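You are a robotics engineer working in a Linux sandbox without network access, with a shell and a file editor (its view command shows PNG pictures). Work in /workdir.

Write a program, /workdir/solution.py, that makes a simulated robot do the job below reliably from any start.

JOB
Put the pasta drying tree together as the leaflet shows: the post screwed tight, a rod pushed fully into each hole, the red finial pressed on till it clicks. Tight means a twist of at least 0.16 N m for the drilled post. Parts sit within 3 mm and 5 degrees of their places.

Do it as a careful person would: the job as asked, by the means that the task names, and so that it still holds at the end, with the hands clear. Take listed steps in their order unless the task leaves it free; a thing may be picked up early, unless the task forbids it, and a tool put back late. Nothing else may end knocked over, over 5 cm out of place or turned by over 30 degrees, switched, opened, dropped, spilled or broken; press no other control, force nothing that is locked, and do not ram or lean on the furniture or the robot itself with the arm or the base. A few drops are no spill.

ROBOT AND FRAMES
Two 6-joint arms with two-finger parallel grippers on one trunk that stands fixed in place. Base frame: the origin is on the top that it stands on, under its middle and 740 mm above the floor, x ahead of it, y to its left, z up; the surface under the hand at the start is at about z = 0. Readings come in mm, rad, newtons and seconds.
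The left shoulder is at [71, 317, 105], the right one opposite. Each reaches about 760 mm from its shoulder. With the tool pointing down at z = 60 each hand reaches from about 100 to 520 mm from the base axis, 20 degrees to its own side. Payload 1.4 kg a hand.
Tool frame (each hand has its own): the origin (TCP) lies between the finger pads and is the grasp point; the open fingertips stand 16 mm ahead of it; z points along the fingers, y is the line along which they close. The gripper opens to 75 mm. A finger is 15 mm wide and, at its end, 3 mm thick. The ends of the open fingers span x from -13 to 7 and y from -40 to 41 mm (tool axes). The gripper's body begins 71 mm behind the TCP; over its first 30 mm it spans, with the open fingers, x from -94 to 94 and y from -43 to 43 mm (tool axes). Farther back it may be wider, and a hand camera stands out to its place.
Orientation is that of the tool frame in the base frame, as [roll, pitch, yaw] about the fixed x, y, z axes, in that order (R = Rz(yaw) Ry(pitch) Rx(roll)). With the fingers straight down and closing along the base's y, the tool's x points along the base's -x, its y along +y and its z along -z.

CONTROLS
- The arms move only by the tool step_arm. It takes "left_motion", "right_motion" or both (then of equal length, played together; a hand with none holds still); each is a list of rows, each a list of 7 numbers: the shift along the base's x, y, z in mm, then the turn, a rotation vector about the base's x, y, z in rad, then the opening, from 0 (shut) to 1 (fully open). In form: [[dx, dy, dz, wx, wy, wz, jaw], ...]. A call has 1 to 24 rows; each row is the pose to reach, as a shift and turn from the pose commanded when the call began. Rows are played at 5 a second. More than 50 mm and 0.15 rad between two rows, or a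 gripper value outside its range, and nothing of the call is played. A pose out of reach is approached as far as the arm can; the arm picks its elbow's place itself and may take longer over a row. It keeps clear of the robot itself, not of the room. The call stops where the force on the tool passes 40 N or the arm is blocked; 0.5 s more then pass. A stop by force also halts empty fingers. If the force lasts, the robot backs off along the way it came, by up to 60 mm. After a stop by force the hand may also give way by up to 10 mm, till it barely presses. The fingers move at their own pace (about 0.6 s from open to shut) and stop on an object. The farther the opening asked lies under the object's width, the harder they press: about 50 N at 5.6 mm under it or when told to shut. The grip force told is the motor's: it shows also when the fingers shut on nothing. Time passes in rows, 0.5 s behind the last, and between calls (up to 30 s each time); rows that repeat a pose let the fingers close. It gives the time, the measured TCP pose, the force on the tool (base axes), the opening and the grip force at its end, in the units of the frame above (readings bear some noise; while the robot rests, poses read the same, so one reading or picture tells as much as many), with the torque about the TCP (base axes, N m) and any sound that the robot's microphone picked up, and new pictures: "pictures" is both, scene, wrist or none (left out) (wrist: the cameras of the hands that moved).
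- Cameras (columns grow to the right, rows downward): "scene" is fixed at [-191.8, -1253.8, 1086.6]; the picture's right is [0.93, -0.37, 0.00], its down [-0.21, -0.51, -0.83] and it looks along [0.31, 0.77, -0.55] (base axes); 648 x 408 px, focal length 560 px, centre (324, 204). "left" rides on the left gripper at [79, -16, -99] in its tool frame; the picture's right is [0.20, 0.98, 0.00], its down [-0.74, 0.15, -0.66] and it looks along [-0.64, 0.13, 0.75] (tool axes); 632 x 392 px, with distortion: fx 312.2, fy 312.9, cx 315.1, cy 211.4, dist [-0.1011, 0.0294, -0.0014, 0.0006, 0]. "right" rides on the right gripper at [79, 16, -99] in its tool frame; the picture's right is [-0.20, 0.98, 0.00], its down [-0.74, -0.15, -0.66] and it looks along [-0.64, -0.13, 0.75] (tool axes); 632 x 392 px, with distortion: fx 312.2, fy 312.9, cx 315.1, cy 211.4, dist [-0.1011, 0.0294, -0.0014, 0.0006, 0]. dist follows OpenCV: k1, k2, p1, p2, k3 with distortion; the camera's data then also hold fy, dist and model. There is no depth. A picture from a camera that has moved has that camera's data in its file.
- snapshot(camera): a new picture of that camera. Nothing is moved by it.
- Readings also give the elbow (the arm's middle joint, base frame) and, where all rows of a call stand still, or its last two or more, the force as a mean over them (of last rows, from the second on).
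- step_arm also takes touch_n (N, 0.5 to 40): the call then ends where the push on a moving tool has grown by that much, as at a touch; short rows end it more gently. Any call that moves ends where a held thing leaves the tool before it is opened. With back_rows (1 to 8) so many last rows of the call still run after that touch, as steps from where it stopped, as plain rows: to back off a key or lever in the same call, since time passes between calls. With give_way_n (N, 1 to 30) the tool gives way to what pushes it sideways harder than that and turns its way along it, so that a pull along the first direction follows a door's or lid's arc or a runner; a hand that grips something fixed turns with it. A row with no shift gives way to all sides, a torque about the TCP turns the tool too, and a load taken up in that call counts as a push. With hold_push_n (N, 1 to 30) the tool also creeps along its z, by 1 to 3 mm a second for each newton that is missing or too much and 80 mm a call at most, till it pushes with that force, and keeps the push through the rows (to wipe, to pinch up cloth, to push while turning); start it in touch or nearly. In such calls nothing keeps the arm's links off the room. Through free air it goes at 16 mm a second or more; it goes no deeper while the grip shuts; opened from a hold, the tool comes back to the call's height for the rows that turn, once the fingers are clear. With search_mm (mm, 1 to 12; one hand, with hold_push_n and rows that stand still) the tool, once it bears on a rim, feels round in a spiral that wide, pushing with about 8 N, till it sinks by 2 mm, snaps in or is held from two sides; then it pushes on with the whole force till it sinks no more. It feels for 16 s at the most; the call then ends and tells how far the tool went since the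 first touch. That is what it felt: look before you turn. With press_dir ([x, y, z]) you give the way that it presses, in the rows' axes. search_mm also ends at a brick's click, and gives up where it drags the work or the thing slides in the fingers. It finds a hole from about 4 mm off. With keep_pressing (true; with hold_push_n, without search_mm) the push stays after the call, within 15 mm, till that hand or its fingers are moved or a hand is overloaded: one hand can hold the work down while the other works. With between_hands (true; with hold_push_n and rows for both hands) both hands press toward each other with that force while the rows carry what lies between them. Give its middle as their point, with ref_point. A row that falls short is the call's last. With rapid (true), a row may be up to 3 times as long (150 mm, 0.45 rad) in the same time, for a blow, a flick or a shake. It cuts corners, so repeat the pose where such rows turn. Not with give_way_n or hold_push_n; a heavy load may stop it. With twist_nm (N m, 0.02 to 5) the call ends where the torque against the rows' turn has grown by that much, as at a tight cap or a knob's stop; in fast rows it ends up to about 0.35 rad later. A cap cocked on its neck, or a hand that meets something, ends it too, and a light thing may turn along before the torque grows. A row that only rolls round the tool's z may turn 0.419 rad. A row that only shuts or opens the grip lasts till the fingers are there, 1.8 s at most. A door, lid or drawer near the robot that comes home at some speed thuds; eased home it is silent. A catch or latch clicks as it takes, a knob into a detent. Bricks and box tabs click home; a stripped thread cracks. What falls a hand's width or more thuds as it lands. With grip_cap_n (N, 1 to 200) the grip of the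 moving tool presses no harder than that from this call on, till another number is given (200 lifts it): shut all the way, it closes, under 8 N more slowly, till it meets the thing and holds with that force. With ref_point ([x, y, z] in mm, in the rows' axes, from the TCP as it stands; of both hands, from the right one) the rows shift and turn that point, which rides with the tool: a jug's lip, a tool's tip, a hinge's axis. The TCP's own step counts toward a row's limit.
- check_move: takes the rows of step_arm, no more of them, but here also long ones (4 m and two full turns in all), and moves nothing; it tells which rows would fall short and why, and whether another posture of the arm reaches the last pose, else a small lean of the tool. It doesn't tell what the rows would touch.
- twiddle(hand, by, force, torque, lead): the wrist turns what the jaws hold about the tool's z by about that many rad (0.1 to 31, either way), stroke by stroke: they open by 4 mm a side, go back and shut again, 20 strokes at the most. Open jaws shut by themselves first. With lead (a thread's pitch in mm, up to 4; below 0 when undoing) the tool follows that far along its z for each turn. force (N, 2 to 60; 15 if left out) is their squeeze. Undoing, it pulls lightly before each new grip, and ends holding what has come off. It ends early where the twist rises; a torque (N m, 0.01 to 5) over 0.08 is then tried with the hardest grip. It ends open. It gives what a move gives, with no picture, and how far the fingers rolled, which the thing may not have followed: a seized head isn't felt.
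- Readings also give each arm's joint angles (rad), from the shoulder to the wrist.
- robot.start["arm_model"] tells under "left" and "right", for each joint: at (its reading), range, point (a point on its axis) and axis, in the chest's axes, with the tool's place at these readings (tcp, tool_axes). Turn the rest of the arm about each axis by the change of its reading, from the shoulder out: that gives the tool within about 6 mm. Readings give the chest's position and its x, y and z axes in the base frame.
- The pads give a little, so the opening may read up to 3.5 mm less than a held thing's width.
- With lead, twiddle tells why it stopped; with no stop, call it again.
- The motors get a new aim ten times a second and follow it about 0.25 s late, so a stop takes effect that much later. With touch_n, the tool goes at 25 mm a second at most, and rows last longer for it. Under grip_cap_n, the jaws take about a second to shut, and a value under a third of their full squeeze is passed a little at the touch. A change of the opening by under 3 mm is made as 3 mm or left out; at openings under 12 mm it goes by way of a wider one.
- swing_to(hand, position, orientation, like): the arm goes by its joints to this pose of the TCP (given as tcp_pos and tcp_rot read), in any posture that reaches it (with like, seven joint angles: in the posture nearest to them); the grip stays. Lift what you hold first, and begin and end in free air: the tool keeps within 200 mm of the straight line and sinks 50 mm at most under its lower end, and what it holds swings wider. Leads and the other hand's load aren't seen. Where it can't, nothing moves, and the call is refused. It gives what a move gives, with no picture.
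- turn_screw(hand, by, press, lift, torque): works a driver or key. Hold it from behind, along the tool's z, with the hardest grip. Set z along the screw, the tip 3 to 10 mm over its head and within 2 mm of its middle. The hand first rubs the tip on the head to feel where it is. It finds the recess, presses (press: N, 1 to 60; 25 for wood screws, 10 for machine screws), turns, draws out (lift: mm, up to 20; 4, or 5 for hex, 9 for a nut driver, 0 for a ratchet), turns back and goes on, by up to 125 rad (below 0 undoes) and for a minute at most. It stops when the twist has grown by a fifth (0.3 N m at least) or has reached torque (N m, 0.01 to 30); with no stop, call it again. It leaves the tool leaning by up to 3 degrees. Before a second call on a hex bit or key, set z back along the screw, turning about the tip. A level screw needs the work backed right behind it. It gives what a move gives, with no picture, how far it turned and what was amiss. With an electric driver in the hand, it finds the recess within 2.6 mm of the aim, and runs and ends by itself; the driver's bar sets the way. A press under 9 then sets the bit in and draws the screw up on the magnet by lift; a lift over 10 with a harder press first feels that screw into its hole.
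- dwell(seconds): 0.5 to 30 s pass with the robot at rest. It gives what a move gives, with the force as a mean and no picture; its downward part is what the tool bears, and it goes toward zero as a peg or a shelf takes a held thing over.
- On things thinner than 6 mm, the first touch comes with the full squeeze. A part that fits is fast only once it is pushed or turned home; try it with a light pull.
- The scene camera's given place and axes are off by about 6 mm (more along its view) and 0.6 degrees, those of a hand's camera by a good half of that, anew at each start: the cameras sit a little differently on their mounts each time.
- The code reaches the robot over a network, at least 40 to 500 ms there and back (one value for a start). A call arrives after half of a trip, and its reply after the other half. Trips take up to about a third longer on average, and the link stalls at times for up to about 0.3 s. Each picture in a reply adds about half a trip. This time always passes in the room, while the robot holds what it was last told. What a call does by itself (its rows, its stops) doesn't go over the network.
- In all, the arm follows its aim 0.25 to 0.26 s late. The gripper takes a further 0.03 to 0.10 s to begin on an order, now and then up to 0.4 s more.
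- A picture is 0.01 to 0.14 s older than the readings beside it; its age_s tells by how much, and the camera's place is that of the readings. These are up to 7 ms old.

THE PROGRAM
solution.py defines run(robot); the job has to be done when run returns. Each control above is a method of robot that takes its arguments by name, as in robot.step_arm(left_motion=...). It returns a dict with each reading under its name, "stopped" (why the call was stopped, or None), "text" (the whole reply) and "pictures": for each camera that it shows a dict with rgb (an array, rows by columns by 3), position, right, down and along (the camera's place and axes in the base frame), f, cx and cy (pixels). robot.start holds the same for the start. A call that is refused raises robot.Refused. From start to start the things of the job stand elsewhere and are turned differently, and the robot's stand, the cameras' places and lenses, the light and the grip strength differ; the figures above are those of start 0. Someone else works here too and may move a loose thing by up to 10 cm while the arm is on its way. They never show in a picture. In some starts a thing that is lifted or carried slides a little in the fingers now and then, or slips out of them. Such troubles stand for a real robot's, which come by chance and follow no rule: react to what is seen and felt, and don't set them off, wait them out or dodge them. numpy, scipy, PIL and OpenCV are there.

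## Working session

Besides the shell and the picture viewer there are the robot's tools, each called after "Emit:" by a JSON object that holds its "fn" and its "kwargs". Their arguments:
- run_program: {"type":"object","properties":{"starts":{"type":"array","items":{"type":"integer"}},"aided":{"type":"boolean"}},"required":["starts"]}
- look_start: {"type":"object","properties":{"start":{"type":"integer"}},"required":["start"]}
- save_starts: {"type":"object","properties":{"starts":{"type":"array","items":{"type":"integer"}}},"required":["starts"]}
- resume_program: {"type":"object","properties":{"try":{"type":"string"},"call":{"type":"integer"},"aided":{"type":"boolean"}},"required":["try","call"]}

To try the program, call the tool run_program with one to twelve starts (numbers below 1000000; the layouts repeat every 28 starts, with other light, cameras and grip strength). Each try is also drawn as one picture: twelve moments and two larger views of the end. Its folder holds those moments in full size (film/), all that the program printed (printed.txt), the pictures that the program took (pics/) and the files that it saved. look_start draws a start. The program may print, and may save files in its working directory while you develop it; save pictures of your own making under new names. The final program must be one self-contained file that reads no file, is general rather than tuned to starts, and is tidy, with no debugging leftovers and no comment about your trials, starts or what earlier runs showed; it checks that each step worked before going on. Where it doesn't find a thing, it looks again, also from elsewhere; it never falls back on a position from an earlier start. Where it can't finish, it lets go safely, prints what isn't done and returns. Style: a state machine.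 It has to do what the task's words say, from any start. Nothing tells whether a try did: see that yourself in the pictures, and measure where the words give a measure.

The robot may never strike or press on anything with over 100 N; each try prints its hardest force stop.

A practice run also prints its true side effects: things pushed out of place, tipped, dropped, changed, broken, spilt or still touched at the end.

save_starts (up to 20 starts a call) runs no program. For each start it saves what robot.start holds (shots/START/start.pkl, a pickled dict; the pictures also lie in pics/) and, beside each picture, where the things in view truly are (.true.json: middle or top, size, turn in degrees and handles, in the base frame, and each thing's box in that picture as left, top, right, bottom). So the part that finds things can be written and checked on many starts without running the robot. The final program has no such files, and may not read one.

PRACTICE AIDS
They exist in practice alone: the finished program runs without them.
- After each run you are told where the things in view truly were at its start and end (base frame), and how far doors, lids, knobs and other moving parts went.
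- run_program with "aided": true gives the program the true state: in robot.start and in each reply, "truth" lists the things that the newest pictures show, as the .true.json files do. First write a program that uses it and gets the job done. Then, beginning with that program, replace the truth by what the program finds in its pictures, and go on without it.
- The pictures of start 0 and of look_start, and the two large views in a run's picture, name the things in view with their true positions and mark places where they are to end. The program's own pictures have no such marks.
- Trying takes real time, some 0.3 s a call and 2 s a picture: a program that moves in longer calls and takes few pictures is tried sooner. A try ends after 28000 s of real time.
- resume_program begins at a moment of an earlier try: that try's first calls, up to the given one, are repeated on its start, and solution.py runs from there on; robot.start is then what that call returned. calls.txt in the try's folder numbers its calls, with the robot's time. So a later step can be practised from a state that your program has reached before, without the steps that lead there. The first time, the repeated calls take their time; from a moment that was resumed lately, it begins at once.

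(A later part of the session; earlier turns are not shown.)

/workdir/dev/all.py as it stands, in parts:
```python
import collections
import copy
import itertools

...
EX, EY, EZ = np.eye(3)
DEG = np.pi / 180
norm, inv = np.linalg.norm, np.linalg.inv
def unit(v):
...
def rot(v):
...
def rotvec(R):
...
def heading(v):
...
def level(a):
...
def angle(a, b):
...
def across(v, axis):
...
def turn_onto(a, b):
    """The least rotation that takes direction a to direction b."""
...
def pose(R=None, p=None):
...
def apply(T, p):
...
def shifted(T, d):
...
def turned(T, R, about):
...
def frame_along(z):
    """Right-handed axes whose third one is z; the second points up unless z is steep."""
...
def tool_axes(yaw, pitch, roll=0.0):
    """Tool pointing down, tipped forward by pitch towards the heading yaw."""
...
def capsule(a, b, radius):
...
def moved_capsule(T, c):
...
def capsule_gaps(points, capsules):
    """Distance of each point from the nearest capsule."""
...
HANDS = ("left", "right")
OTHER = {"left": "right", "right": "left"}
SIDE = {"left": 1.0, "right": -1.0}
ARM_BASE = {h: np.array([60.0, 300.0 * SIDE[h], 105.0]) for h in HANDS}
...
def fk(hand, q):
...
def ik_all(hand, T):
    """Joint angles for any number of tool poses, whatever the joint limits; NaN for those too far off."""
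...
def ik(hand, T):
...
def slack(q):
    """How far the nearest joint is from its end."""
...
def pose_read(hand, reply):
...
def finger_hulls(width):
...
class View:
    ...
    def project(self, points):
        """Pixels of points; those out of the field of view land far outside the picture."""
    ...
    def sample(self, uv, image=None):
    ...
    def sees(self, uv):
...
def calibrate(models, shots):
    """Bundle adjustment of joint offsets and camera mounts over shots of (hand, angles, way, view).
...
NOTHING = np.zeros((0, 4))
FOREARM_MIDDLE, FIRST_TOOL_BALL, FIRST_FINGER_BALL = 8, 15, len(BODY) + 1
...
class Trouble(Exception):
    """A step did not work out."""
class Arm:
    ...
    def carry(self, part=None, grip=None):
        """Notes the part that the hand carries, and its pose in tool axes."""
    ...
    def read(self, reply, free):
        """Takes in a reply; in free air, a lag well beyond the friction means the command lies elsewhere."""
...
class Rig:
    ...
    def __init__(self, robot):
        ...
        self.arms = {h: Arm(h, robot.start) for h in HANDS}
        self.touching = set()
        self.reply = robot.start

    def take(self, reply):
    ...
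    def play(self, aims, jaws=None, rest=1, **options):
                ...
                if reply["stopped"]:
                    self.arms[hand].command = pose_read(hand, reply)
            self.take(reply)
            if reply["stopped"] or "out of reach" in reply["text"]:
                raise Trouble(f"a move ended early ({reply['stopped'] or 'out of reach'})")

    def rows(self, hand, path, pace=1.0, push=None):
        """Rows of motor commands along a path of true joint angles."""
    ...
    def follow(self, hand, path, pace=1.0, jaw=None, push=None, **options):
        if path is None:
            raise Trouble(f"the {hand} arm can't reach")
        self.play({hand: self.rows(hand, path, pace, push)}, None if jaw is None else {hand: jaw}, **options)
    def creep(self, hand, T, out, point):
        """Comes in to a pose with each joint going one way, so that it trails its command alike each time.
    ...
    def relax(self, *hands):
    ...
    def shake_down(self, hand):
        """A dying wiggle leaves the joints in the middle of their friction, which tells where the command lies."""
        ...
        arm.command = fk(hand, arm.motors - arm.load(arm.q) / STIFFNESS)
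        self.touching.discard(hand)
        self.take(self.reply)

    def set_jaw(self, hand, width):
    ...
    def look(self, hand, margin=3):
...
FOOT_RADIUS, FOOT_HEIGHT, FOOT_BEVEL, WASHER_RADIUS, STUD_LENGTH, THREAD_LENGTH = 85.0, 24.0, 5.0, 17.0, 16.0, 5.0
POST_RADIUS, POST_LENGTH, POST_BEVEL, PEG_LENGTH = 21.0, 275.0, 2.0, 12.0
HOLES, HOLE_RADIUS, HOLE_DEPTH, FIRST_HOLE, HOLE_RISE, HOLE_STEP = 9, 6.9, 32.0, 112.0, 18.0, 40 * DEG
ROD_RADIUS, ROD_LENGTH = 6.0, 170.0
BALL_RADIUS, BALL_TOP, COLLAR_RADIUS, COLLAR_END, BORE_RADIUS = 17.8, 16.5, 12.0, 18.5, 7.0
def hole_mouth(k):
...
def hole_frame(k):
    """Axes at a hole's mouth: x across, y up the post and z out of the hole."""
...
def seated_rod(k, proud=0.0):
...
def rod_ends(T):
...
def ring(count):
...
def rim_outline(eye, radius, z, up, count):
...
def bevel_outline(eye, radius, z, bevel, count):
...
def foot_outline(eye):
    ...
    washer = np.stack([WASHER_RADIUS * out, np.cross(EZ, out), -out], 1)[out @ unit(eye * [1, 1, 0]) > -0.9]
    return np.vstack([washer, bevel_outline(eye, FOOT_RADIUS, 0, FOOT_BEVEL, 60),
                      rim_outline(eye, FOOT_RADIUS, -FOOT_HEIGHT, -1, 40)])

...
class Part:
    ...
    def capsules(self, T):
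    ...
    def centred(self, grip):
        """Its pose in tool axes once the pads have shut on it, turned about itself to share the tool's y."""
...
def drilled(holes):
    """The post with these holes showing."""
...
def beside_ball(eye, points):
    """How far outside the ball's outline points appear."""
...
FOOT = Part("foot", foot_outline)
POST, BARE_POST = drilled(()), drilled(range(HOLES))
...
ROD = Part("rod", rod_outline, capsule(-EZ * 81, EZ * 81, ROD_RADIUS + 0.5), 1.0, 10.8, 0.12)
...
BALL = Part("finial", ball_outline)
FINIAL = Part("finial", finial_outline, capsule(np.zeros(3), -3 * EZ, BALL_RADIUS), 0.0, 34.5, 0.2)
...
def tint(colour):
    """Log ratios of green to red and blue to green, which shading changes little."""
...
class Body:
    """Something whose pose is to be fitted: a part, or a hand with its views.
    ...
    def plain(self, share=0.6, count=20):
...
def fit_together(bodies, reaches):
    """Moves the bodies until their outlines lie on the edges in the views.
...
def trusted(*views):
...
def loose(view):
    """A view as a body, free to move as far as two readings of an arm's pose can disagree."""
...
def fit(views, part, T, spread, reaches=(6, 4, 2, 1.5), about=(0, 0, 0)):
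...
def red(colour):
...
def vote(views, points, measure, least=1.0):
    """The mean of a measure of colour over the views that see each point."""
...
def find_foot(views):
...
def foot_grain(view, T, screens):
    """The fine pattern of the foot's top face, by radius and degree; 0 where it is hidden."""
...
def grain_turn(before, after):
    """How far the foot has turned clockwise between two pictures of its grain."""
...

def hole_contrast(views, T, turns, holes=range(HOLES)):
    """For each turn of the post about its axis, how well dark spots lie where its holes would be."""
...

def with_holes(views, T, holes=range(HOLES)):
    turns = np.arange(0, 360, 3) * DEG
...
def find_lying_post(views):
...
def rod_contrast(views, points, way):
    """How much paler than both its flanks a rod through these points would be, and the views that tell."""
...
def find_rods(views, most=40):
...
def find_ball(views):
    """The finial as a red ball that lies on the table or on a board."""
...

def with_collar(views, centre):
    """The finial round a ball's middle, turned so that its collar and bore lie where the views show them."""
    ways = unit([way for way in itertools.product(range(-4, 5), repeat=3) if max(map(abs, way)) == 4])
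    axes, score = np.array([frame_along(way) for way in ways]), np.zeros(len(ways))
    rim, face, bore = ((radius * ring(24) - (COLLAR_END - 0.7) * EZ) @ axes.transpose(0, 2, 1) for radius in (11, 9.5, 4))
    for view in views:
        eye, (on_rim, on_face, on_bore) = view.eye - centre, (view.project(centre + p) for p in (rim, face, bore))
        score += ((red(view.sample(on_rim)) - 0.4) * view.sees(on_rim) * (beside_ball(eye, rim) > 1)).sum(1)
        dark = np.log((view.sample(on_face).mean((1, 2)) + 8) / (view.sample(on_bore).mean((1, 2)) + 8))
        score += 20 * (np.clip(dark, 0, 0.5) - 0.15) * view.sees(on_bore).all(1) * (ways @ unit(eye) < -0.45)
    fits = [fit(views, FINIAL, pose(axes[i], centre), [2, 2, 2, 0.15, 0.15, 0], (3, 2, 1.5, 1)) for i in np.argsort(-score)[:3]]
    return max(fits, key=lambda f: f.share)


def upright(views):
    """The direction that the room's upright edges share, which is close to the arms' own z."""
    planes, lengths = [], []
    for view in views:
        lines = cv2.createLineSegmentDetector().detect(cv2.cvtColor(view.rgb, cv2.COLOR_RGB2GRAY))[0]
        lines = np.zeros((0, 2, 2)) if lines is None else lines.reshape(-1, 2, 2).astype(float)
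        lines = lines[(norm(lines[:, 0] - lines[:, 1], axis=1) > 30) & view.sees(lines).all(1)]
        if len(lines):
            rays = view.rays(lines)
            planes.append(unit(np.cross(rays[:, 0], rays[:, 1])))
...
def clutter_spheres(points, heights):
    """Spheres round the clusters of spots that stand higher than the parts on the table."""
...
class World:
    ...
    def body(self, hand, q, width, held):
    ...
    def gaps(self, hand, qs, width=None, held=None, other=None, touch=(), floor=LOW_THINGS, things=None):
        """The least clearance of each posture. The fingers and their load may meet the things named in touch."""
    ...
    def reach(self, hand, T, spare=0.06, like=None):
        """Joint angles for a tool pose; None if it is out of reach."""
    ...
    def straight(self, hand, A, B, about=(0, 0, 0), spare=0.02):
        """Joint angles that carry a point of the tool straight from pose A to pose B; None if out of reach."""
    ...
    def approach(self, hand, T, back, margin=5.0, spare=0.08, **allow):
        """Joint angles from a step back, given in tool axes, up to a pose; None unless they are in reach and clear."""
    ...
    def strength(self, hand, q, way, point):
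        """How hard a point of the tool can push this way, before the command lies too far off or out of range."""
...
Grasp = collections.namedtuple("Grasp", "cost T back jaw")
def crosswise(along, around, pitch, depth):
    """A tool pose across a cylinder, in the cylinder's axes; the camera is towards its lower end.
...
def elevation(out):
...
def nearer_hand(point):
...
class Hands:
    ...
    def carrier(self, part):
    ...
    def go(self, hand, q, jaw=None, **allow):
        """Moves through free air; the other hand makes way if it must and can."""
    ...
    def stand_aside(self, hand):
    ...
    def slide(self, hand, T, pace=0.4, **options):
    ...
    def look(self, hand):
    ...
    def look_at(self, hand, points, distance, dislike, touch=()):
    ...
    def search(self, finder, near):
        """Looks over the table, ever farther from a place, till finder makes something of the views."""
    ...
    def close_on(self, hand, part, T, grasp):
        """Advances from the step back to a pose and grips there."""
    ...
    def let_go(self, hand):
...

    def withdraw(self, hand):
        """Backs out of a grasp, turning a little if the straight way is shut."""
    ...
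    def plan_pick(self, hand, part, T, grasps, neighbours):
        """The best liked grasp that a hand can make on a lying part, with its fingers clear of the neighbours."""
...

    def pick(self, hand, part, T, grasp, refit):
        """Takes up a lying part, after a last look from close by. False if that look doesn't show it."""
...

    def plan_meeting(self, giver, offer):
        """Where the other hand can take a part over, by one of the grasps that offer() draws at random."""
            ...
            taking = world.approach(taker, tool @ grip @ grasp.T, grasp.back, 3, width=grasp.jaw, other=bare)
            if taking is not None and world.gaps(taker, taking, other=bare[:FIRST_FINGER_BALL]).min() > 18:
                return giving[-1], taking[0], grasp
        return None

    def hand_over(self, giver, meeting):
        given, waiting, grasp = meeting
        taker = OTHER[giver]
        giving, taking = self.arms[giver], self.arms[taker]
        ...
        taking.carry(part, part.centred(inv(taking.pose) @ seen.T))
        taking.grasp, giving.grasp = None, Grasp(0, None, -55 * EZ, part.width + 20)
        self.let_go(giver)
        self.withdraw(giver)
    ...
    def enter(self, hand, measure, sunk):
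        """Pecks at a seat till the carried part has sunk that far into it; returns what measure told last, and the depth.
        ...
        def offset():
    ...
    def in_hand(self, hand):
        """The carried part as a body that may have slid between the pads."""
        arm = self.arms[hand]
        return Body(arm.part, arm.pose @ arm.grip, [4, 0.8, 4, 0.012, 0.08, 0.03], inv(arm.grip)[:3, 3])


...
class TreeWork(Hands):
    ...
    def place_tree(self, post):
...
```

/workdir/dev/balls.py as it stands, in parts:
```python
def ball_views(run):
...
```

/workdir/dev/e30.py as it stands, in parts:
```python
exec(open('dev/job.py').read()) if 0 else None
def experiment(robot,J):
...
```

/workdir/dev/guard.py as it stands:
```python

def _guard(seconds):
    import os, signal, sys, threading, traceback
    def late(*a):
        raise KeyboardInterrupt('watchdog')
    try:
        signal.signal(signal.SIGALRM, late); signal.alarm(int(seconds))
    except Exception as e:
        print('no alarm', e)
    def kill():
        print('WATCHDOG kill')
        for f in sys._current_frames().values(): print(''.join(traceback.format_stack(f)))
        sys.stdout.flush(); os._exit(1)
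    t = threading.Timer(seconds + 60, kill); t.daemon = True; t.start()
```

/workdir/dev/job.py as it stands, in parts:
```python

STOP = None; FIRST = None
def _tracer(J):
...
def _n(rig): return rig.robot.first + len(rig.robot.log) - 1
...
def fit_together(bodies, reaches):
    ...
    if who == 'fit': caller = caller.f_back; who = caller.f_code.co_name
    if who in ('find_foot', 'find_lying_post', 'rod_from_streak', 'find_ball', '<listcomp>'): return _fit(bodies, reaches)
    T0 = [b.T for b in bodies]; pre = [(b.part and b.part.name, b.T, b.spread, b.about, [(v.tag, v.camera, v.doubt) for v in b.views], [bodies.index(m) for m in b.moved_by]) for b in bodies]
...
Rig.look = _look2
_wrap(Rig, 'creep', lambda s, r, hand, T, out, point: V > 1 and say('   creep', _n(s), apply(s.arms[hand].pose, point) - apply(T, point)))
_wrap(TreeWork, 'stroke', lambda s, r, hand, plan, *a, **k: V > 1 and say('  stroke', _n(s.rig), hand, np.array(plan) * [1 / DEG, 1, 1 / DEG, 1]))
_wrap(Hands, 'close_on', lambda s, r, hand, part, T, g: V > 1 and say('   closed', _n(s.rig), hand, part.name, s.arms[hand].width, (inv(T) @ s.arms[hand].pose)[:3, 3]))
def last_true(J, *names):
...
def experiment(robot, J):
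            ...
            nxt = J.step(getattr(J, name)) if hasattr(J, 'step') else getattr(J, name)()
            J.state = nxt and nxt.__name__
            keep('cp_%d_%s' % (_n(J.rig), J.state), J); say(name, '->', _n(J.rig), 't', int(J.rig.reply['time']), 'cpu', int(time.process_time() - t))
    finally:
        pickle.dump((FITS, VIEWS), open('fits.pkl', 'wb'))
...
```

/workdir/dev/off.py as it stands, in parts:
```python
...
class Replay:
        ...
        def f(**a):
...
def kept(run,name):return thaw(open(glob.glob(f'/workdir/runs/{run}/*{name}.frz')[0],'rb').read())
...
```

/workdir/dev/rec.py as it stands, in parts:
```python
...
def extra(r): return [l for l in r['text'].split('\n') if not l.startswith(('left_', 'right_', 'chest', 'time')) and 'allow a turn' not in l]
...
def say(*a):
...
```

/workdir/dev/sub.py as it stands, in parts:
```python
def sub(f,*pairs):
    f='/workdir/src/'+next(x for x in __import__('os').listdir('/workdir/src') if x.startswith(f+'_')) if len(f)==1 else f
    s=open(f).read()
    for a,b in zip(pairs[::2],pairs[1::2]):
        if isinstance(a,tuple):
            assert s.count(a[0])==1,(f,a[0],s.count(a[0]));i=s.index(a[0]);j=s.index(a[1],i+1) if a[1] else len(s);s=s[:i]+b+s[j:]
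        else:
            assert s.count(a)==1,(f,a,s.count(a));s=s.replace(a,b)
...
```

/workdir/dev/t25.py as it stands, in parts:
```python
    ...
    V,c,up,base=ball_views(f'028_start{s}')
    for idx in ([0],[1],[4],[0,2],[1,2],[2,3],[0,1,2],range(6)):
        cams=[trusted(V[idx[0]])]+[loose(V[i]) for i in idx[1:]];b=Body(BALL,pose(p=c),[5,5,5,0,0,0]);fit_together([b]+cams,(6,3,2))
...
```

```bash
cd /workdir && cat > /tmp/ed.py <<'E'
exec(open('dev/sub.py').read())
sub('e',('        dark = np.log((view.sample(on_face)','    fits = [fit(views, FINIAL'),'''        dark = np.log((np.quantile(view.sample(on_face)[..., 0], 0.25, 1) + 8) / (view.sample(on_bore)[..., 0].mean(1) + 8))
        score += 10 * (np.clip(dark, 0, 0.5) - 0.2) * view.sees(on_bore).all(1) * (ways @ unit(eye) < -0.45)
''','return max(fits, key=lambda f: f.share)','return max(fits, key=lambda f: f.share ** 3 * f.count)','np.argsort(-score)[:3]','np.argsort(-score)[:5]')
E
python3 /tmp/ed.py; sed -i '/^    R=\[\]/,/^    R=np/d' dev/t25.py; OMP_NUM_THREADS=1 python3 dev/t25.py 2>&1 | cut -d' ' -f1- | sed 's/\[[0-9. ]*\] tilt/tilt/'
cat > dev/t26.py <<'E'
exec(open('dev/off.py').read())
J=kept('027_start8','hold_post');w=J.world;w.clutter=NOTHING;w.base=np.zeros(3);w.up=EZ
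for a in J.arms.values(): a.model.offset[:]=0
J.filled=9
for p in ([325,-100],[325,-170],[370,-100],[370,-170]):
  J.place_tree(pose(p=p+[24]))
  for h in HANDS:
    R=[]
    for yaw in heading(J.post[:3,3]-ARM_BASE[h])+np.arange(-1.4,1.41,.2):
      for pitch in np.arange(0,1.7,.1):
        for roll in np.arange(-2,2.01,.25):
            A=tool_axes(yaw,pitch,roll);T=pose(A,apply(J.post,EZ*312)-A@[0,0,16])
            q=w.reach(h,T,.08)
            if q is not None:R.append((w.strength(h,q,-EZ,[0,0,16]),(yaw-heading(J.post[:3,3]-ARM_BASE[h])),pitch,roll))
    R=np.array(R);print(p,h,R[R[:,0].argmax()],[(round(pt,1),int(R[(abs(R[:,2]-pt)<.01)&(abs(R[:,1])<.01)&(abs(R[:,3])<.01),0].max(initial=0))) for pt in (.5,.6,.7,.8,1.,1.2,1.5)])
E
OMP_NUM_THREADS=1 python3 dev/t26.py
```

```text
3 [0] 1.00 36 tilt 29.0 yaw 27
3 [1] 1.00 43 tilt 168.0 yaw -160
3 [4] 1.00 75 tilt 179.6 yaw 116
3 [0, 2] 1.00 133 tilt 179.7 yaw -178
3 [1, 2] 0.99 141 tilt 179.8 yaw 114
3 [2, 3] 0.97 139 tilt 179.8 yaw 123
3 [0, 1, 2] 0.96 193 tilt 179.7 yaw -164
3 [0, 1, 2, 3, 4, 5] 0.95 397 tilt 179.7 yaw 104
17 [0] 0.95 40 tilt 100.6 yaw 175
17 [1] 1.00 47 tilt 101.2 yaw 173
17 [4] 0.93 68 tilt 159.0 yaw -4
17 [0, 2] 0.88 70 tilt 41.0 yaw -120
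17 [1, 2] 0.90 81 tilt 54.2 yaw -136
17 [2, 3] 1.00 82 tilt 101.1 yaw 173
17 [0, 1, 2] 0.84 113 tilt 44.1 yaw -141
17 [0, 1, 2, 3, 4, 5] 0.77 199 tilt 45.3 yaw 164
12 [0] 1.00 36 tilt 28.4 yaw 27
12 [1] 1.00 51 tilt 1.1 yaw 55
12 [4] 1.00 48 tilt 5.8 yaw 69
12 [0, 2] 0.85 76 tilt 26.0 yaw -71
12 [1, 2] 0.87 78 tilt 2.7 yaw 51
12 [2, 3] 0.76 93 tilt 61.8 yaw -26
12 [0, 1, 2] 0.91 118 tilt 2.1 yaw 45
12 [0, 1, 2, 3, 4, 5] 0.95 245 tilt 1.9 yaw 48
[325, -100] left [12.5  0.8  1.6  1.5] [(0.5, 0), (0.6, 0), (0.7, 0), (0.8, 0), (1.0, 9), (1.2, 7), (1.5, 6)]
[325, -100] right [19.2  0.8  1.1  0.8] [(0.5, 0), (0.6, 0), (0.7, 0), (0.8, 12), (1.0, 11), (1.2, 9), (1.5, 7)]
[325, -170] left [10.8  1.   1.5  0.5] [(0.5, 0), (0.6, 0), (0.7, 0), (0.8, 0), (1.0, 0), (1.2, 7), (1.5, 5)]
[325, -170] right [22.2 -0.6  1.6 -1.5] [(0.5, 0), (0.6, 0), (0.7, 0), (0.8, 10), (1.0, 12), (1.2, 9), (1.5, 8)]
[370, -100] left [11.5 -0.8  1.6 -1.5] [(0.5, 0), (0.6, 0), (0.7, 0), (0.8, 0), (1.0, 9), (1.2, 7), (1.5, 6)]
[370, -100] right [18.4 -0.8  1.6 -1. ] [(0.5, 0), (0.6, 0), (0.7, 0), (0.8, 12), (1.0, 11), (1.2, 8), (1.5, 7)]
[370, -170] left [10.2 -1.   1.5 -2. ] [(0.5, 0), (0.6, 0), (0.7, 0), (0.8, 0), (1.0, 0), (1.2, 6), (1.5, 5)]
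[370, -170] right [19.2 -0.8  1.1 -0.8] [(0.5, 0), (0.6, 0), (0.7, 0), (0.8, 12), (1.0, 11), (1.2, 9), (1.5, 7)]
```

```bash
cd /workdir && cat > /tmp/t.py <<'E'
exec(open('dev/off.py').read());exec(open('dev/balls.py').read())
V,c,up,base=ball_views('028_start17')
cams=[trusted(V[0])]+[loose(v) for v in V[1:]];b=Body(BALL,pose(p=c),[5,5,5,0,0,0]);fit_together([b]+cams,(6,3,2));c=b.T[:3,3]
for k,v0 in zip(cams,V):
    v=k.views[0];F=frame_along(v.eye-c)
    print(v.eye-v0.eye,[round(float(red(v.sample(v.project(c+r*ring(24)@F.T))).mean()),2) for r in (16,18,19,20,22)],v.sees(v.project(c+18*ring(24)@F.T)).mean(),fit([v],BALL,b.T,0.01,(1,)).share)
E
OMP_NUM_THREADS=1 python3 /tmp/t.py
```

```text
[ 0. -0.  0.] [1.0, 0.24, 0.13, 0.08, 0.0] 1.0 0.8888888888888888
[ 0.4 -0.2  0.2] [0.89, 0.21, 0.11, 0.04, 0.0] 1.0 0.7777777777777778
[-0.   0.1 -0.2] [0.87, 0.17, 0.02, 0.0, 0.0] 0.9166666666666666 0.84375
[ 0.  -0.  -0.2] [0.92, 0.22, 0.18, 0.12, 0.0] 0.9166666666666666 0.7666666666666667
[-0.3  2.  -0.1] [0.96, 0.21, 0.17, 0.09, 0.0] 1.0 0.7222222222222222
[-0.1  0.1 -0.1] [1.0, 0.34, 0.12, 0.08, 0.0] 1.0 0.8333333333333334
```

```bash
cd /workdir && cat > /tmp/ed.py <<'E'
exec(open('dev/sub.py').read())
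sub('e',('    rim, face, bore = ','        dark = np.log((np.quantile'),'''    rim, face, bore = ((radius * ring(24) - COLLAR_END * EZ) @ axes.transpose(0, 2, 1) for radius in (11, 9.5, 4))
    for view in views:
        eye, on_face, on_bore = view.eye - centre, view.project(centre + face), view.project(centre + bore)
        spokes = view.project(centre + np.multiply.outer([15.5, 18.8, 24], unit(np.cross(eye, np.cross(rim, eye)))))
        inside, edge, outside = view.sample(spokes) @ [1, -1, 0]
        filled = np.clip((edge - outside) / np.maximum(inside - outside, 20), 0, 1)
        score += ((filled - 0.35) * view.sees(spokes).all(0) * (beside_ball(eye, rim) > 1.5)).sum(1)
''')
E
python3 /tmp/ed.py; OMP_NUM_THREADS=1 python3 dev/t25.py 2>&1 | sed 's/\[[0-9. ]*\] tilt/tilt/' | paste - - - -
```

```text
3 [0] 1.00 36 tilt 26.2 yaw 0	3 [1] 1.00 43 tilt 168.0 yaw -160	3 [4] 1.00 75 tilt 179.6 yaw 116	3 [0, 2] 1.00 133 tilt 179.7 yaw -178
3 [1, 2] 0.99 141 tilt 179.8 yaw 114	3 [2, 3] 0.97 139 tilt 179.8 yaw 123	3 [0, 1, 2] 0.96 193 tilt 179.7 yaw -164	3 [0, 1, 2, 3, 4, 5] 0.95 397 tilt 179.7 yaw 104
17 [0] 1.00 43 tilt 116.4 yaw 171	17 [1] 0.98 42 tilt 163.3 yaw -151	17 [4] 0.84 38 tilt 158.4 yaw -157	17 [0, 2] 0.94 76 tilt 99.1 yaw 176
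17 [1, 2] 0.97 83 tilt 101.3 yaw 175	17 [2, 3] 1.00 82 tilt 101.1 yaw 173	17 [0, 1, 2] 0.95 121 tilt 99.1 yaw 176	17 [0, 1, 2, 3, 4, 5] 0.97 255 tilt 100.6 yaw 174
12 [0] 1.00 48 tilt 35.9 yaw 179	12 [1] 0.90 37 tilt 27.8 yaw 29	12 [4] 0.88 36 tilt 40.5 yaw 48	12 [0, 2] 0.84 86 tilt 162.1 yaw -50
12 [1, 2] 0.87 79 tilt 46.5 yaw -93	12 [2, 3] 0.84 72 tilt 12.5 yaw 4	12 [0, 1, 2] 0.89 110 tilt 8.2 yaw 51	12 [0, 1, 2, 3, 4, 5] 0.94 243 tilt 2.2 yaw 40
```

```bash
cd /workdir && cat > /tmp/t.py <<'E'
exec(open('dev/off.py').read());exec(open('dev/balls.py').read())
V,c,up,base=ball_views('028_start12')
cams=[trusted(V[0])]+[loose(v) for v in V[1:]];b=Body(FINIAL,pose(p=c),[5,5,5,0,0,0]);fit_together([b]+cams,(6,3,2));c=b.T[:3,3]
np.set_printoptions(precision=0,linewidth=200)
for k,v0 in zip(cams[:4],V):
    v=k.views[0];F=frame_along(v.eye-c);S=v.sample(v.project(c+np.multiply.outer([15.5,18.8,24],ring(24)@F.T)))
    print(v.eye-c)
    for m in (S@[1,-1,0],-tint(S)[...,0]): print((10*(m[1]-m[2])/(m[0]-m[2])).round().astype(int))
E
OMP_NUM_THREADS=1 python3 /tmp/t.py
```

```text
[-22.  -0. 188.]
[1 1 1 1 1 1 1 1 1 1 1 0 0 1 1 2 2 2 2 2 1 1 2 1]
[2 2 1 1 1 2 2 2 2 2 1 1 0 1 1 2 2 2 2 2 1 2 2 2]
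[-109. -112.  130.]
[ 1  2  2  3  2  2  2  2  5 38  2  0  2  1  2  4  7  7  6  7  3  2  1  2]
[  1   1   1   2   2   2   2   2 -98 -17   2   1   1   1   1   2   8  10   9   9   3   1   1   1]
[  85. -164.   79.]
[  0   2   3  11   8   1   1   3   1   0   1   1   0  -1   7 427 -96 137  29  20   5   6   1   1]
[ 0  1  2 11 11  1  1  2  1  0  1  0  0  0  3  1 -2 -2 -3 -3  2  1  0  0]
[-162.   33.   91.]
[ 1 -1  1  3  3  2  2  3  2  1  2  1  1 -1  0  3 10 10 10  7  3  2  1  2]
[ 1 -2  1  3  3  2  2  3  2  1  2  1  1 -2  1  3 10 10 10  8  2  1  1  2]
```

```bash
cd /workdir && cat > /tmp/ed.py <<'E'
exec(open('dev/sub.py').read())
sub('e','view.sample(spokes) @ [1, -1, 0]','-tint(view.sample(spokes))[..., 0]','np.maximum(inside - outside, 20)','np.maximum(inside - outside, 0.5)',
'range(-4, 5), repeat=3) if max(map(abs, way)) == 4','range(-7, 8), repeat=3) if max(map(abs, way)) == 7',
('    fits = [fit(views, FINIAL','def upright'),'''    return fit(views, FINIAL, pose(axes[score.argmax()], centre), [2, 2, 2, 0.15, 0.15, 0], (3, 2, 1.5, 1))


''')
E
python3 /tmp/ed.py; OMP_NUM_THREADS=1 python3 dev/t25.py 2>&1 | sed 's/\[[0-9. ]*\] tilt/tilt/' | paste - - - -
```

```text
3 [0] 1.00 60 tilt 177.1 yaw -171	3 [1] 0.93 40 tilt 166.4 yaw -140	3 [4] 0.88 36 tilt 127.8 yaw -158	3 [0, 2] 1.00 133 tilt 179.7 yaw -178
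3 [1, 2] 0.99 140 tilt 179.8 yaw 171	3 [2, 3] 0.97 139 tilt 179.8 yaw 123	3 [0, 1, 2] 0.96 193 tilt 179.5 yaw -152	3 [0, 1, 2, 3, 4, 5] 0.94 397 tilt 179.7 yaw 99
17 [0] 0.95 39 tilt 102.4 yaw 174	17 [1] 0.93 40 tilt 167.5 yaw -172	17 [4] 0.77 33 tilt 153.6 yaw 155	17 [0, 2] 0.95 76 tilt 99.0 yaw 176
17 [1, 2] 0.94 81 tilt 98.9 yaw 177	17 [2, 3] 1.00 81 tilt 100.7 yaw 174	17 [0, 1, 2] 0.96 122 tilt 99.2 yaw 175	17 [0, 1, 2, 3, 4, 5] 0.97 253 tilt 99.6 yaw 174
12 [0] 0.95 36 tilt 42.2 yaw -172	12 [1] 0.86 36 tilt 31.1 yaw 29	12 [4] 0.71 29 tilt 46.0 yaw 61	12 [0, 2] 0.83 76 tilt 27.4 yaw -80
12 [1, 2] 0.76 62 tilt 31.5 yaw 58	12 [2, 3] 0.70 85 tilt 57.0 yaw -19	12 [0, 1, 2] 0.84 99 tilt 23.0 yaw 62	12 [0, 1, 2, 3, 4, 5] 0.93 236 tilt 2.7 yaw 38
```

```bash
cd /workdir && cat > /tmp/ed.py <<'E'
exec(open('dev/sub.py').read())
sub('e',('def with_collar','def upright'),'''def with_collar(views, centre):
    """The finial round a ball's middle, turned so that its collar and bore lie where the views show them."""
    ways = unit([way for way in itertools.product(range(-7, 8), repeat=3) if max(map(abs, way)) == 7])
    axes, score = np.array([frame_along(way) for way in ways]), 1.5 * (abs(ways[:, 2]) == 1)
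    face, bore = ((radius * ring(16) - COLLAR_END * EZ) @ axes.transpose(0, 2, 1) for radius in (9.5, 4))
    for view in views:
        sight = unit(view.eye - centre)
        out = ring(48) @ frame_along(sight).T
        spokes = view.project(centre + np.multiply.outer([15.5, 18.8, 24], out))
        inside, edge, outside = -tint(view.sample(spokes))[..., 0]
        contrast = np.median(inside) - outside
        filled = (np.clip((edge - outside) / np.maximum(contrast, 0.3), 0, 1) - 0.45) * (contrast > 0.3)
        rays = 18.8 * out + np.multiply.outer(np.arange(-11, 12), sight)[:, None]
        down = -rays @ ways.T
        collar = (down > 0) & (down < COLLAR_END + 0.4) & ((rays ** 2).sum(-1, keepdims=True) - down ** 2 < COLLAR_RADIUS ** 2)
        score += (filled * view.sees(spokes).all(0)) @ collar.any(0)
        on_face, on_bore = view.project(centre + face), view.project(centre + bore)
        dark = np.log((np.quantile(view.sample(on_face)[..., 0], 0.25, 1) + 8) / (view.sample(on_bore)[..., 0].mean(1) + 8))
        score += 10 * (np.clip(dark, 0, 0.5) - 0.15) * view.sees(on_bore).all(1) * (ways @ sight < -0.45)
    return fit(views, FINIAL, pose(axes[score.argmax()], centre), [2, 2, 2, 0.1, 0.1, 0], (2, 1.5, 1))


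''')
E
python3 /tmp/ed.py; sed -i 's/\[0,1,2\],range/[0,1,2,3],range/' dev/t25.py; OMP_NUM_THREADS=1 python3 dev/t25.py 2>&1 | sed 's/\[[0-9. ]*\] tilt/tilt/' | paste - - - -
```

```text
3 [0] 1.00 36 tilt 0.4 yaw 26	3 [1] 1.00 69 tilt 179.2 yaw -130	3 [4] 1.00 75 tilt 179.6 yaw 117	3 [0, 2] 1.00 133 tilt 179.8 yaw -177
3 [1, 2] 0.99 140 tilt 179.7 yaw 101	3 [2, 3] 0.97 139 tilt 179.8 yaw 124	3 [0, 1, 2, 3] 0.95 258 tilt 179.7 yaw 113	3 [0, 1, 2, 3, 4, 5] 0.94 396 tilt 179.6 yaw 85
17 [0] 0.89 32 tilt 0.7 yaw 71	17 [1] 0.77 44 tilt 179.3 yaw 167	17 [4] 1.00 48 tilt 93.5 yaw 174	17 [0, 2] 0.95 76 tilt 99.0 yaw 176
17 [1, 2] 0.92 81 tilt 98.3 yaw 177	17 [2, 3] 0.99 80 tilt 100.5 yaw 174	17 [0, 1, 2, 3] 0.95 162 tilt 99.7 yaw 174	17 [0, 1, 2, 3, 4, 5] 0.97 251 tilt 99.3 yaw 174
12 [0] 1.00 36 tilt 0.8 yaw 56	12 [1] 1.00 50 tilt 1.0 yaw 66	12 [4] 0.98 48 tilt 2.1 yaw 54	12 [0, 2] 0.78 82 tilt 171.3 yaw -88
12 [1, 2] 0.86 77 tilt 1.5 yaw 54	12 [2, 3] 0.85 67 tilt 48.1 yaw -43	12 [0, 1, 2, 3] 0.93 162 tilt 0.3 yaw 21	12 [0, 1, 2, 3, 4, 5] 0.93 241 tilt 1.5 yaw 48
```

```bash
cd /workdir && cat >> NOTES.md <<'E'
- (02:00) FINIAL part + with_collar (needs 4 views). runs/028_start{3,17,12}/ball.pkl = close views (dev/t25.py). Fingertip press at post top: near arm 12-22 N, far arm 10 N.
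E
cat > src/h_tree.py <<'E'


# ----------------------------------------------------------- working the tree

FLIP = pose(rot(EY * np.pi))
CROWN = pose(p=EZ * (POST_LENGTH + COLLAR_END))
POST_DEPTH, POST_BACK, POST_JAW = 4.0, -55 * EZ, 66.0
ROD_SLANT, ROD_JAW, FINIAL_JAW = 12 * DEG, 34.0, 58.0
HARDEST_PUSH, HOLDER_SHARE, TREE_WEIGHT = 34.0, 0.78, 5.0


def lengthwise(around, tail=42.0):
    """The grasp for pushing a rod: nearly along it, with that much of its upper end between the fingers."""
    T = pose(rot(EZ * around), EZ * (ROD_LENGTH / 2 - tail)) @ FLIP @ pose(rot(-EY * ROD_SLANT)) @ pose(p=6 * EX)
    return Grasp(0.0, T, (tail + 30) * T[2, :3], ROD_JAW + 6)


def on_finial(around, pitch):
    return Grasp(0.0, crosswise(0, around, pitch, 8) @ pose(p=2 * EX), -50 * EZ, FINIAL_JAW)


def on_post(post, height, yaw, pitch):
    """A tool pose round the standing post; yaw is the tool's heading in the base frame."""
    return post @ crosswise(height, yaw - heading(post[:3, 0]), pitch, POST_DEPTH)


def tree_things(post, filled):
    return {"post": POST.capsules(post), "rods": [c for k in range(filled) for c in ROD.capsules(post @ seated_rod(k))]}


class TreeWork(Hands):
    """Seeing, holding and turning the tree. The hand nearer to it is the holder, the other the pusher.

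    filled counts the rods that are home; proud is how far the next one stands out, once it sticks in its hole."""

    def __init__(self, robot):
        super().__init__(robot)
        self.post, self.tight, self.filled, self.proud, self.crowned = None, False, 0, None, False
        self.holder, self.pusher = HANDS

    def stood_up(self, post):
        return turned(post, turn_onto(post[:3, 2], self.world.up), apply(post, EZ * 150))

    def place_tree(self, post):
        post = self.stood_up(post)
        self.post = shifted(post, self.world.up * (FOOT_HEIGHT - self.world.height(post[:3, 3])))
        self.world.things.update(tree_things(self.post, self.filled))
        self.world.things["rod"] = [] if self.proud is None else ROD.capsules(self.post @ seated_rod(self.filled, self.proud))
        self.world.things["finial"] = FINIAL.capsules(self.post @ CROWN @ pose(p=8 * EZ)) if self.crowned else []

    def tree_bodies(self, turn=0.08):
        """The tree as bodies to fit, the post first."""
        post = Body(drilled(range(self.filled, HOLES)) if self.tight else POST, self.post, [4, 4, 3, 0.008, 0.008, turn], EZ * 150)
        rods = [Body(ROD, self.post @ seated_rod(k), [0.3, 0.3, 0.7, 0.008, 0.008, 0], -EZ * 60, carrier=post)
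                for k in range(self.filled)]
        foot = Body(FOOT, self.post, [0.3, 0.3, 0.3 if self.tight else 5, 0, 0, 0], carrier=post)
        return [post, foot] + rods

    def see_tree(self, *views, swing=0.0):
        """Corrects the tree's place, and its turn by as much as swing."""
        bodies = self.tree_bodies(0.0 if swing else 0.08)[:2 if swing else None]
        fit_together(bodies + [trusted(*views)], (12, 6, 3, 2, 1.5))
        if not bodies[0].plain(0.35 if swing else 0.55):
            raise Trouble("the tree isn't where it was")
        if swing:
            self.place_tree(with_holes(views, bodies[0].T, self.filled, swing)[1])
            return self.see_tree(*views)
        self.place_tree(bodies[0].T)
        return bodies

    def swing_path(self, hand, T):
        """The way to another pose for a hand whose open fingers are round the post; None if there is none."""
        arm = self.arms[hand]
        if arm.grasp is None or norm(apply(inv(self.post), arm.pose[:3, 3])[:2]) > 20:
            return None
        path = self.world.straight(hand, arm.pose, T, EZ * POST_DEPTH)
        return None if path is None or self.world.gaps(hand, path, touch=["post"], floor=25).min() < 4 else path

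    def grip_post(self, hand, height, yaw, pitch):
        T = on_post(self.post, height, yaw, pitch)
        swing = self.swing_path(hand, T)
        if swing is None:
            self.go(hand, self.world.reach(hand, T @ pose(p=POST_BACK), 0.02), POST_JAW, floor=25)
        else:
            self.rig.follow(hand, swing, 0.9)
        self.see_tree(self.look(hand))
        self.close_on(hand, POST, on_post(self.post, height, yaw, pitch), Grasp(0, None, POST_BACK, POST_JAW))

    def plan_stroke(self, hand, wanted, drift):
        """The grip from which a hand can draw the post aside by drift and turn it the farthest, clockwise above 0.

        Returns the angle and the grip's height, yaw and pitch, or None."""
        world, way, plans = self.world, np.copysign(1, wanted), []
        yaws = heading(self.post[:3, 3] - ARM_BASE[hand]) + way * np.arange(1.7, -1.71, -0.1)
        allow = dict(width=POST_JAW, held=NOTHING, other=NOTHING, touch=["post"], floor=25)
        for height, pitch in itertools.product((180, 225, 264), (0.1, 0.35, 0.6)):
            poses = [on_post(self.post, height, yaw, pitch) for yaw in yaws]
            qs = [None if world.reach(hand, shifted(T, drift), 0.1) is None else world.reach(hand, T, 0.1) for T in poses] + [None]
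            for first, T in enumerate(poses):
                last = first
                while qs[last] is not None and (last - first - 1) / 10 < abs(wanted):
                    things = tree_things(self.post @ pose(rot(EZ * (yaws[last] - yaws[first]))), self.filled)
                    if (last - first) % 3 == 0 and world.gaps(hand, qs[last], things=things, **allow) < 6:
                        break
                    last += 1
                if last > first:
                    turn = min(abs(wanted), (last - first - 1) / 10)
                    worth = turn - height / 3000 - pitch / 5 - 0.03 * max(q[4] ** 2 for q in qs[first:last])
                    plans.append((worth, way * turn, height, yaws[first], pitch))
        for _, turn, *place in sorted(plans, reverse=True):
            T = on_post(self.post, *place)
            if world.approach(hand, T, POST_BACK, 6, **allow) is not None or self.swing_path(hand, T) is not None:
                return turn, place
        return None

    def best_stroke(self, wanted, drift):
        """The empty hand that can make the most of a stroke, by preference the holder, and its plan."""
        plans = {hand: self.plan_stroke(hand, wanted, drift) for hand in HANDS if not self.arms[hand].part}
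        if not any(plans.values()):
            raise Trouble("no room to turn the post")
        hand = max((h for h in plans if plans[h]), key=lambda h: abs(plans[h][0]) + 0.3 * (h == self.holder))
        return hand, plans[hand]

    def stroke(self, hand, plan, press, drift):
        """Turns the post while pressing it down and drawing it aside by drift."""
        arm, (turn, place) = self.arms[hand], plan
        self.grip_post(hand, *place)
        start, up = arm.pose, self.world.up
        poses = [shifted(turned(start, rot(-up * turn * t), apply(start, EZ * POST_DEPTH)), t * drift)
                 for t in np.linspace(0, 1, 5 + int(abs(turn) / 0.1))]
        self.rig.follow(hand, ik_all(hand, np.array(poses)), 0.3 if drift.any() else 0.8, push=(-up * press, EZ * POST_DEPTH))
        self.rig.lean({hand: (ik(hand, shifted(arm.pose, up * ((start - arm.pose)[:3, 3] @ up))), np.zeros(3), np.zeros(3))})
        self.place_tree(arm.pose @ inv(start) @ self.post)
        self.let_go(hand)

    def plan_push(self, post, grip):
        """The strongest way to push a rod into the next hole.

        Returns the force that it allows, the holder's height, yaw and pitch, and the rod's turn about itself."""
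        world, k = self.world, self.filled
        hole, things = post @ hole_frame(k), tree_things(post, k)
        out, holds, pushes = hole[:3, 2], [], []
        back = (rod_ends(grip)[0] @ grip[:3, 2] + ROD_LENGTH + 26) * grip[:3, 2]
        for around in np.arange(0, 360, 15) * DEG:
            T = post @ seated_rod(k) @ pose(rot(EZ * around)) @ inv(grip)
            path = world.approach(self.pusher, T, back, 8, 0.1, width=ROD_JAW, held=NOTHING, other=NOTHING, things=things, floor=35)
            if path is not None:
                force = min(world.strength(self.pusher, q, -out, grip[:3, 3]) for q in path[1:])
                pushes.append((force, 3 * slack(path).min(), path, around))
        for yaw, (rise, pitch) in itertools.product(np.arange(-100, 101, 10) * DEG + heading(out),
                                                    [(12, 0.0), (16, 0.17), (20, 0.35)] if pushes else []):
            place = min(hole_mouth(k)[2] + rise, POST_LENGTH - 9), yaw, pitch
            T = on_post(post, *place)
            path = world.approach(self.holder, T, POST_BACK, 3, 0.1, width=POST_JAW, held=NOTHING, other=NOTHING,
                                  things=tree_things(post, k + 1), touch=["post"], floor=25)
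            if path is not None:
                force = world.strength(self.holder, path[-1], out, apply(inv(T), hole[:3, 3])) / HOLDER_SHARE
                force = min(force, 22 / max(abs(out @ level(yaw)), 0.1))
                holds.append((force, 3 * slack(path).min(), world.body(self.holder, path[-1], POST_JAW, NOTHING), place))

        def worth(pair):
            return min(pair[0][0], pair[1][0], HARDEST_PUSH) + sum(0.03 * force + ease for force, ease, _, _ in pair)

        for push, hold in sorted(itertools.product(pushes, holds), key=worth, reverse=True)[:60]:
            if world.gaps(self.pusher, push[2], ROD_JAW, NOTHING, hold[2], floor=0, things={}).min() > 12:
                return min(push[0], hold[0], HARDEST_PUSH), hold[3], push[3]
        return 0.0, None, None

    def plan_crown(self, hand, grip):
        """The easiest tool pose that puts the finial in its place with this grip; None if there is none."""
        world, plans = self.world, []
        for turn in np.arange(0, 360, 10) * DEG:
            T = self.post @ CROWN @ pose(rot(EZ * turn)) @ inv(grip)
            paths = [world.approach(hand, T, back, 8, 0.1, width=FINIAL_JAW, held=NOTHING, other=NOTHING, touch=["post"])
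                     for back in (40 * world.up @ T[:3, :3], -40 * EZ)]
            if all(path is not None for path in paths):
                plans.append((min(slack(np.vstack(paths)).min(), 0.4) - 0.2 * abs(paths[0][0, 4]), T))
        return max(plans, key=lambda plan: plan[0], default=(0, None))[1]

    def plan_press(self, top):
        """The strongest way to press down on a point with shut fingertips: force, hand, tool axes and fingertip."""
        world, plans, hull = self.world, [], np.vstack(finger_hulls(0)[:2])
        for hand, yaw, pitch, roll in itertools.product(HANDS, np.arange(-1.3, 1.31, 0.1), np.arange(0.6, 1.5, 0.08), np.arange(-2, 2.1, 0.2)):
            axes = tool_axes(heading(top - ARM_BASE[hand]) + yaw, pitch, roll)
            tip = hull[(hull @ axes[2] + hull[:, 2] / 20).argmin()]
            T = pose(axes, top - axes @ tip)
            q = world.reach(hand, T, 0.1) if tip[2] > 0 else None
            if q is not None:
                plans.append((world.strength(hand, q, -world.up, tip), hand, T, tip))
        for force, hand, T, tip in sorted(plans, key=lambda plan: -plan[0]):
            if world.approach(hand, T, 25 * world.up @ T[:3, :3], 12, width=20, other=NOTHING, touch=["finial"]) is not None:
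                return min(force, HARDEST_PUSH), hand, T[:3, :3], tip
        raise Trouble("the finial's top is out of reach")
E
cat > /tmp/ed.py <<'E'
exec(open('dev/sub.py').read())
sub('e','def hole_contrast(views, T, turns, holes=range(HOLES)):','def hole_contrast(views, T, turns, holes):',
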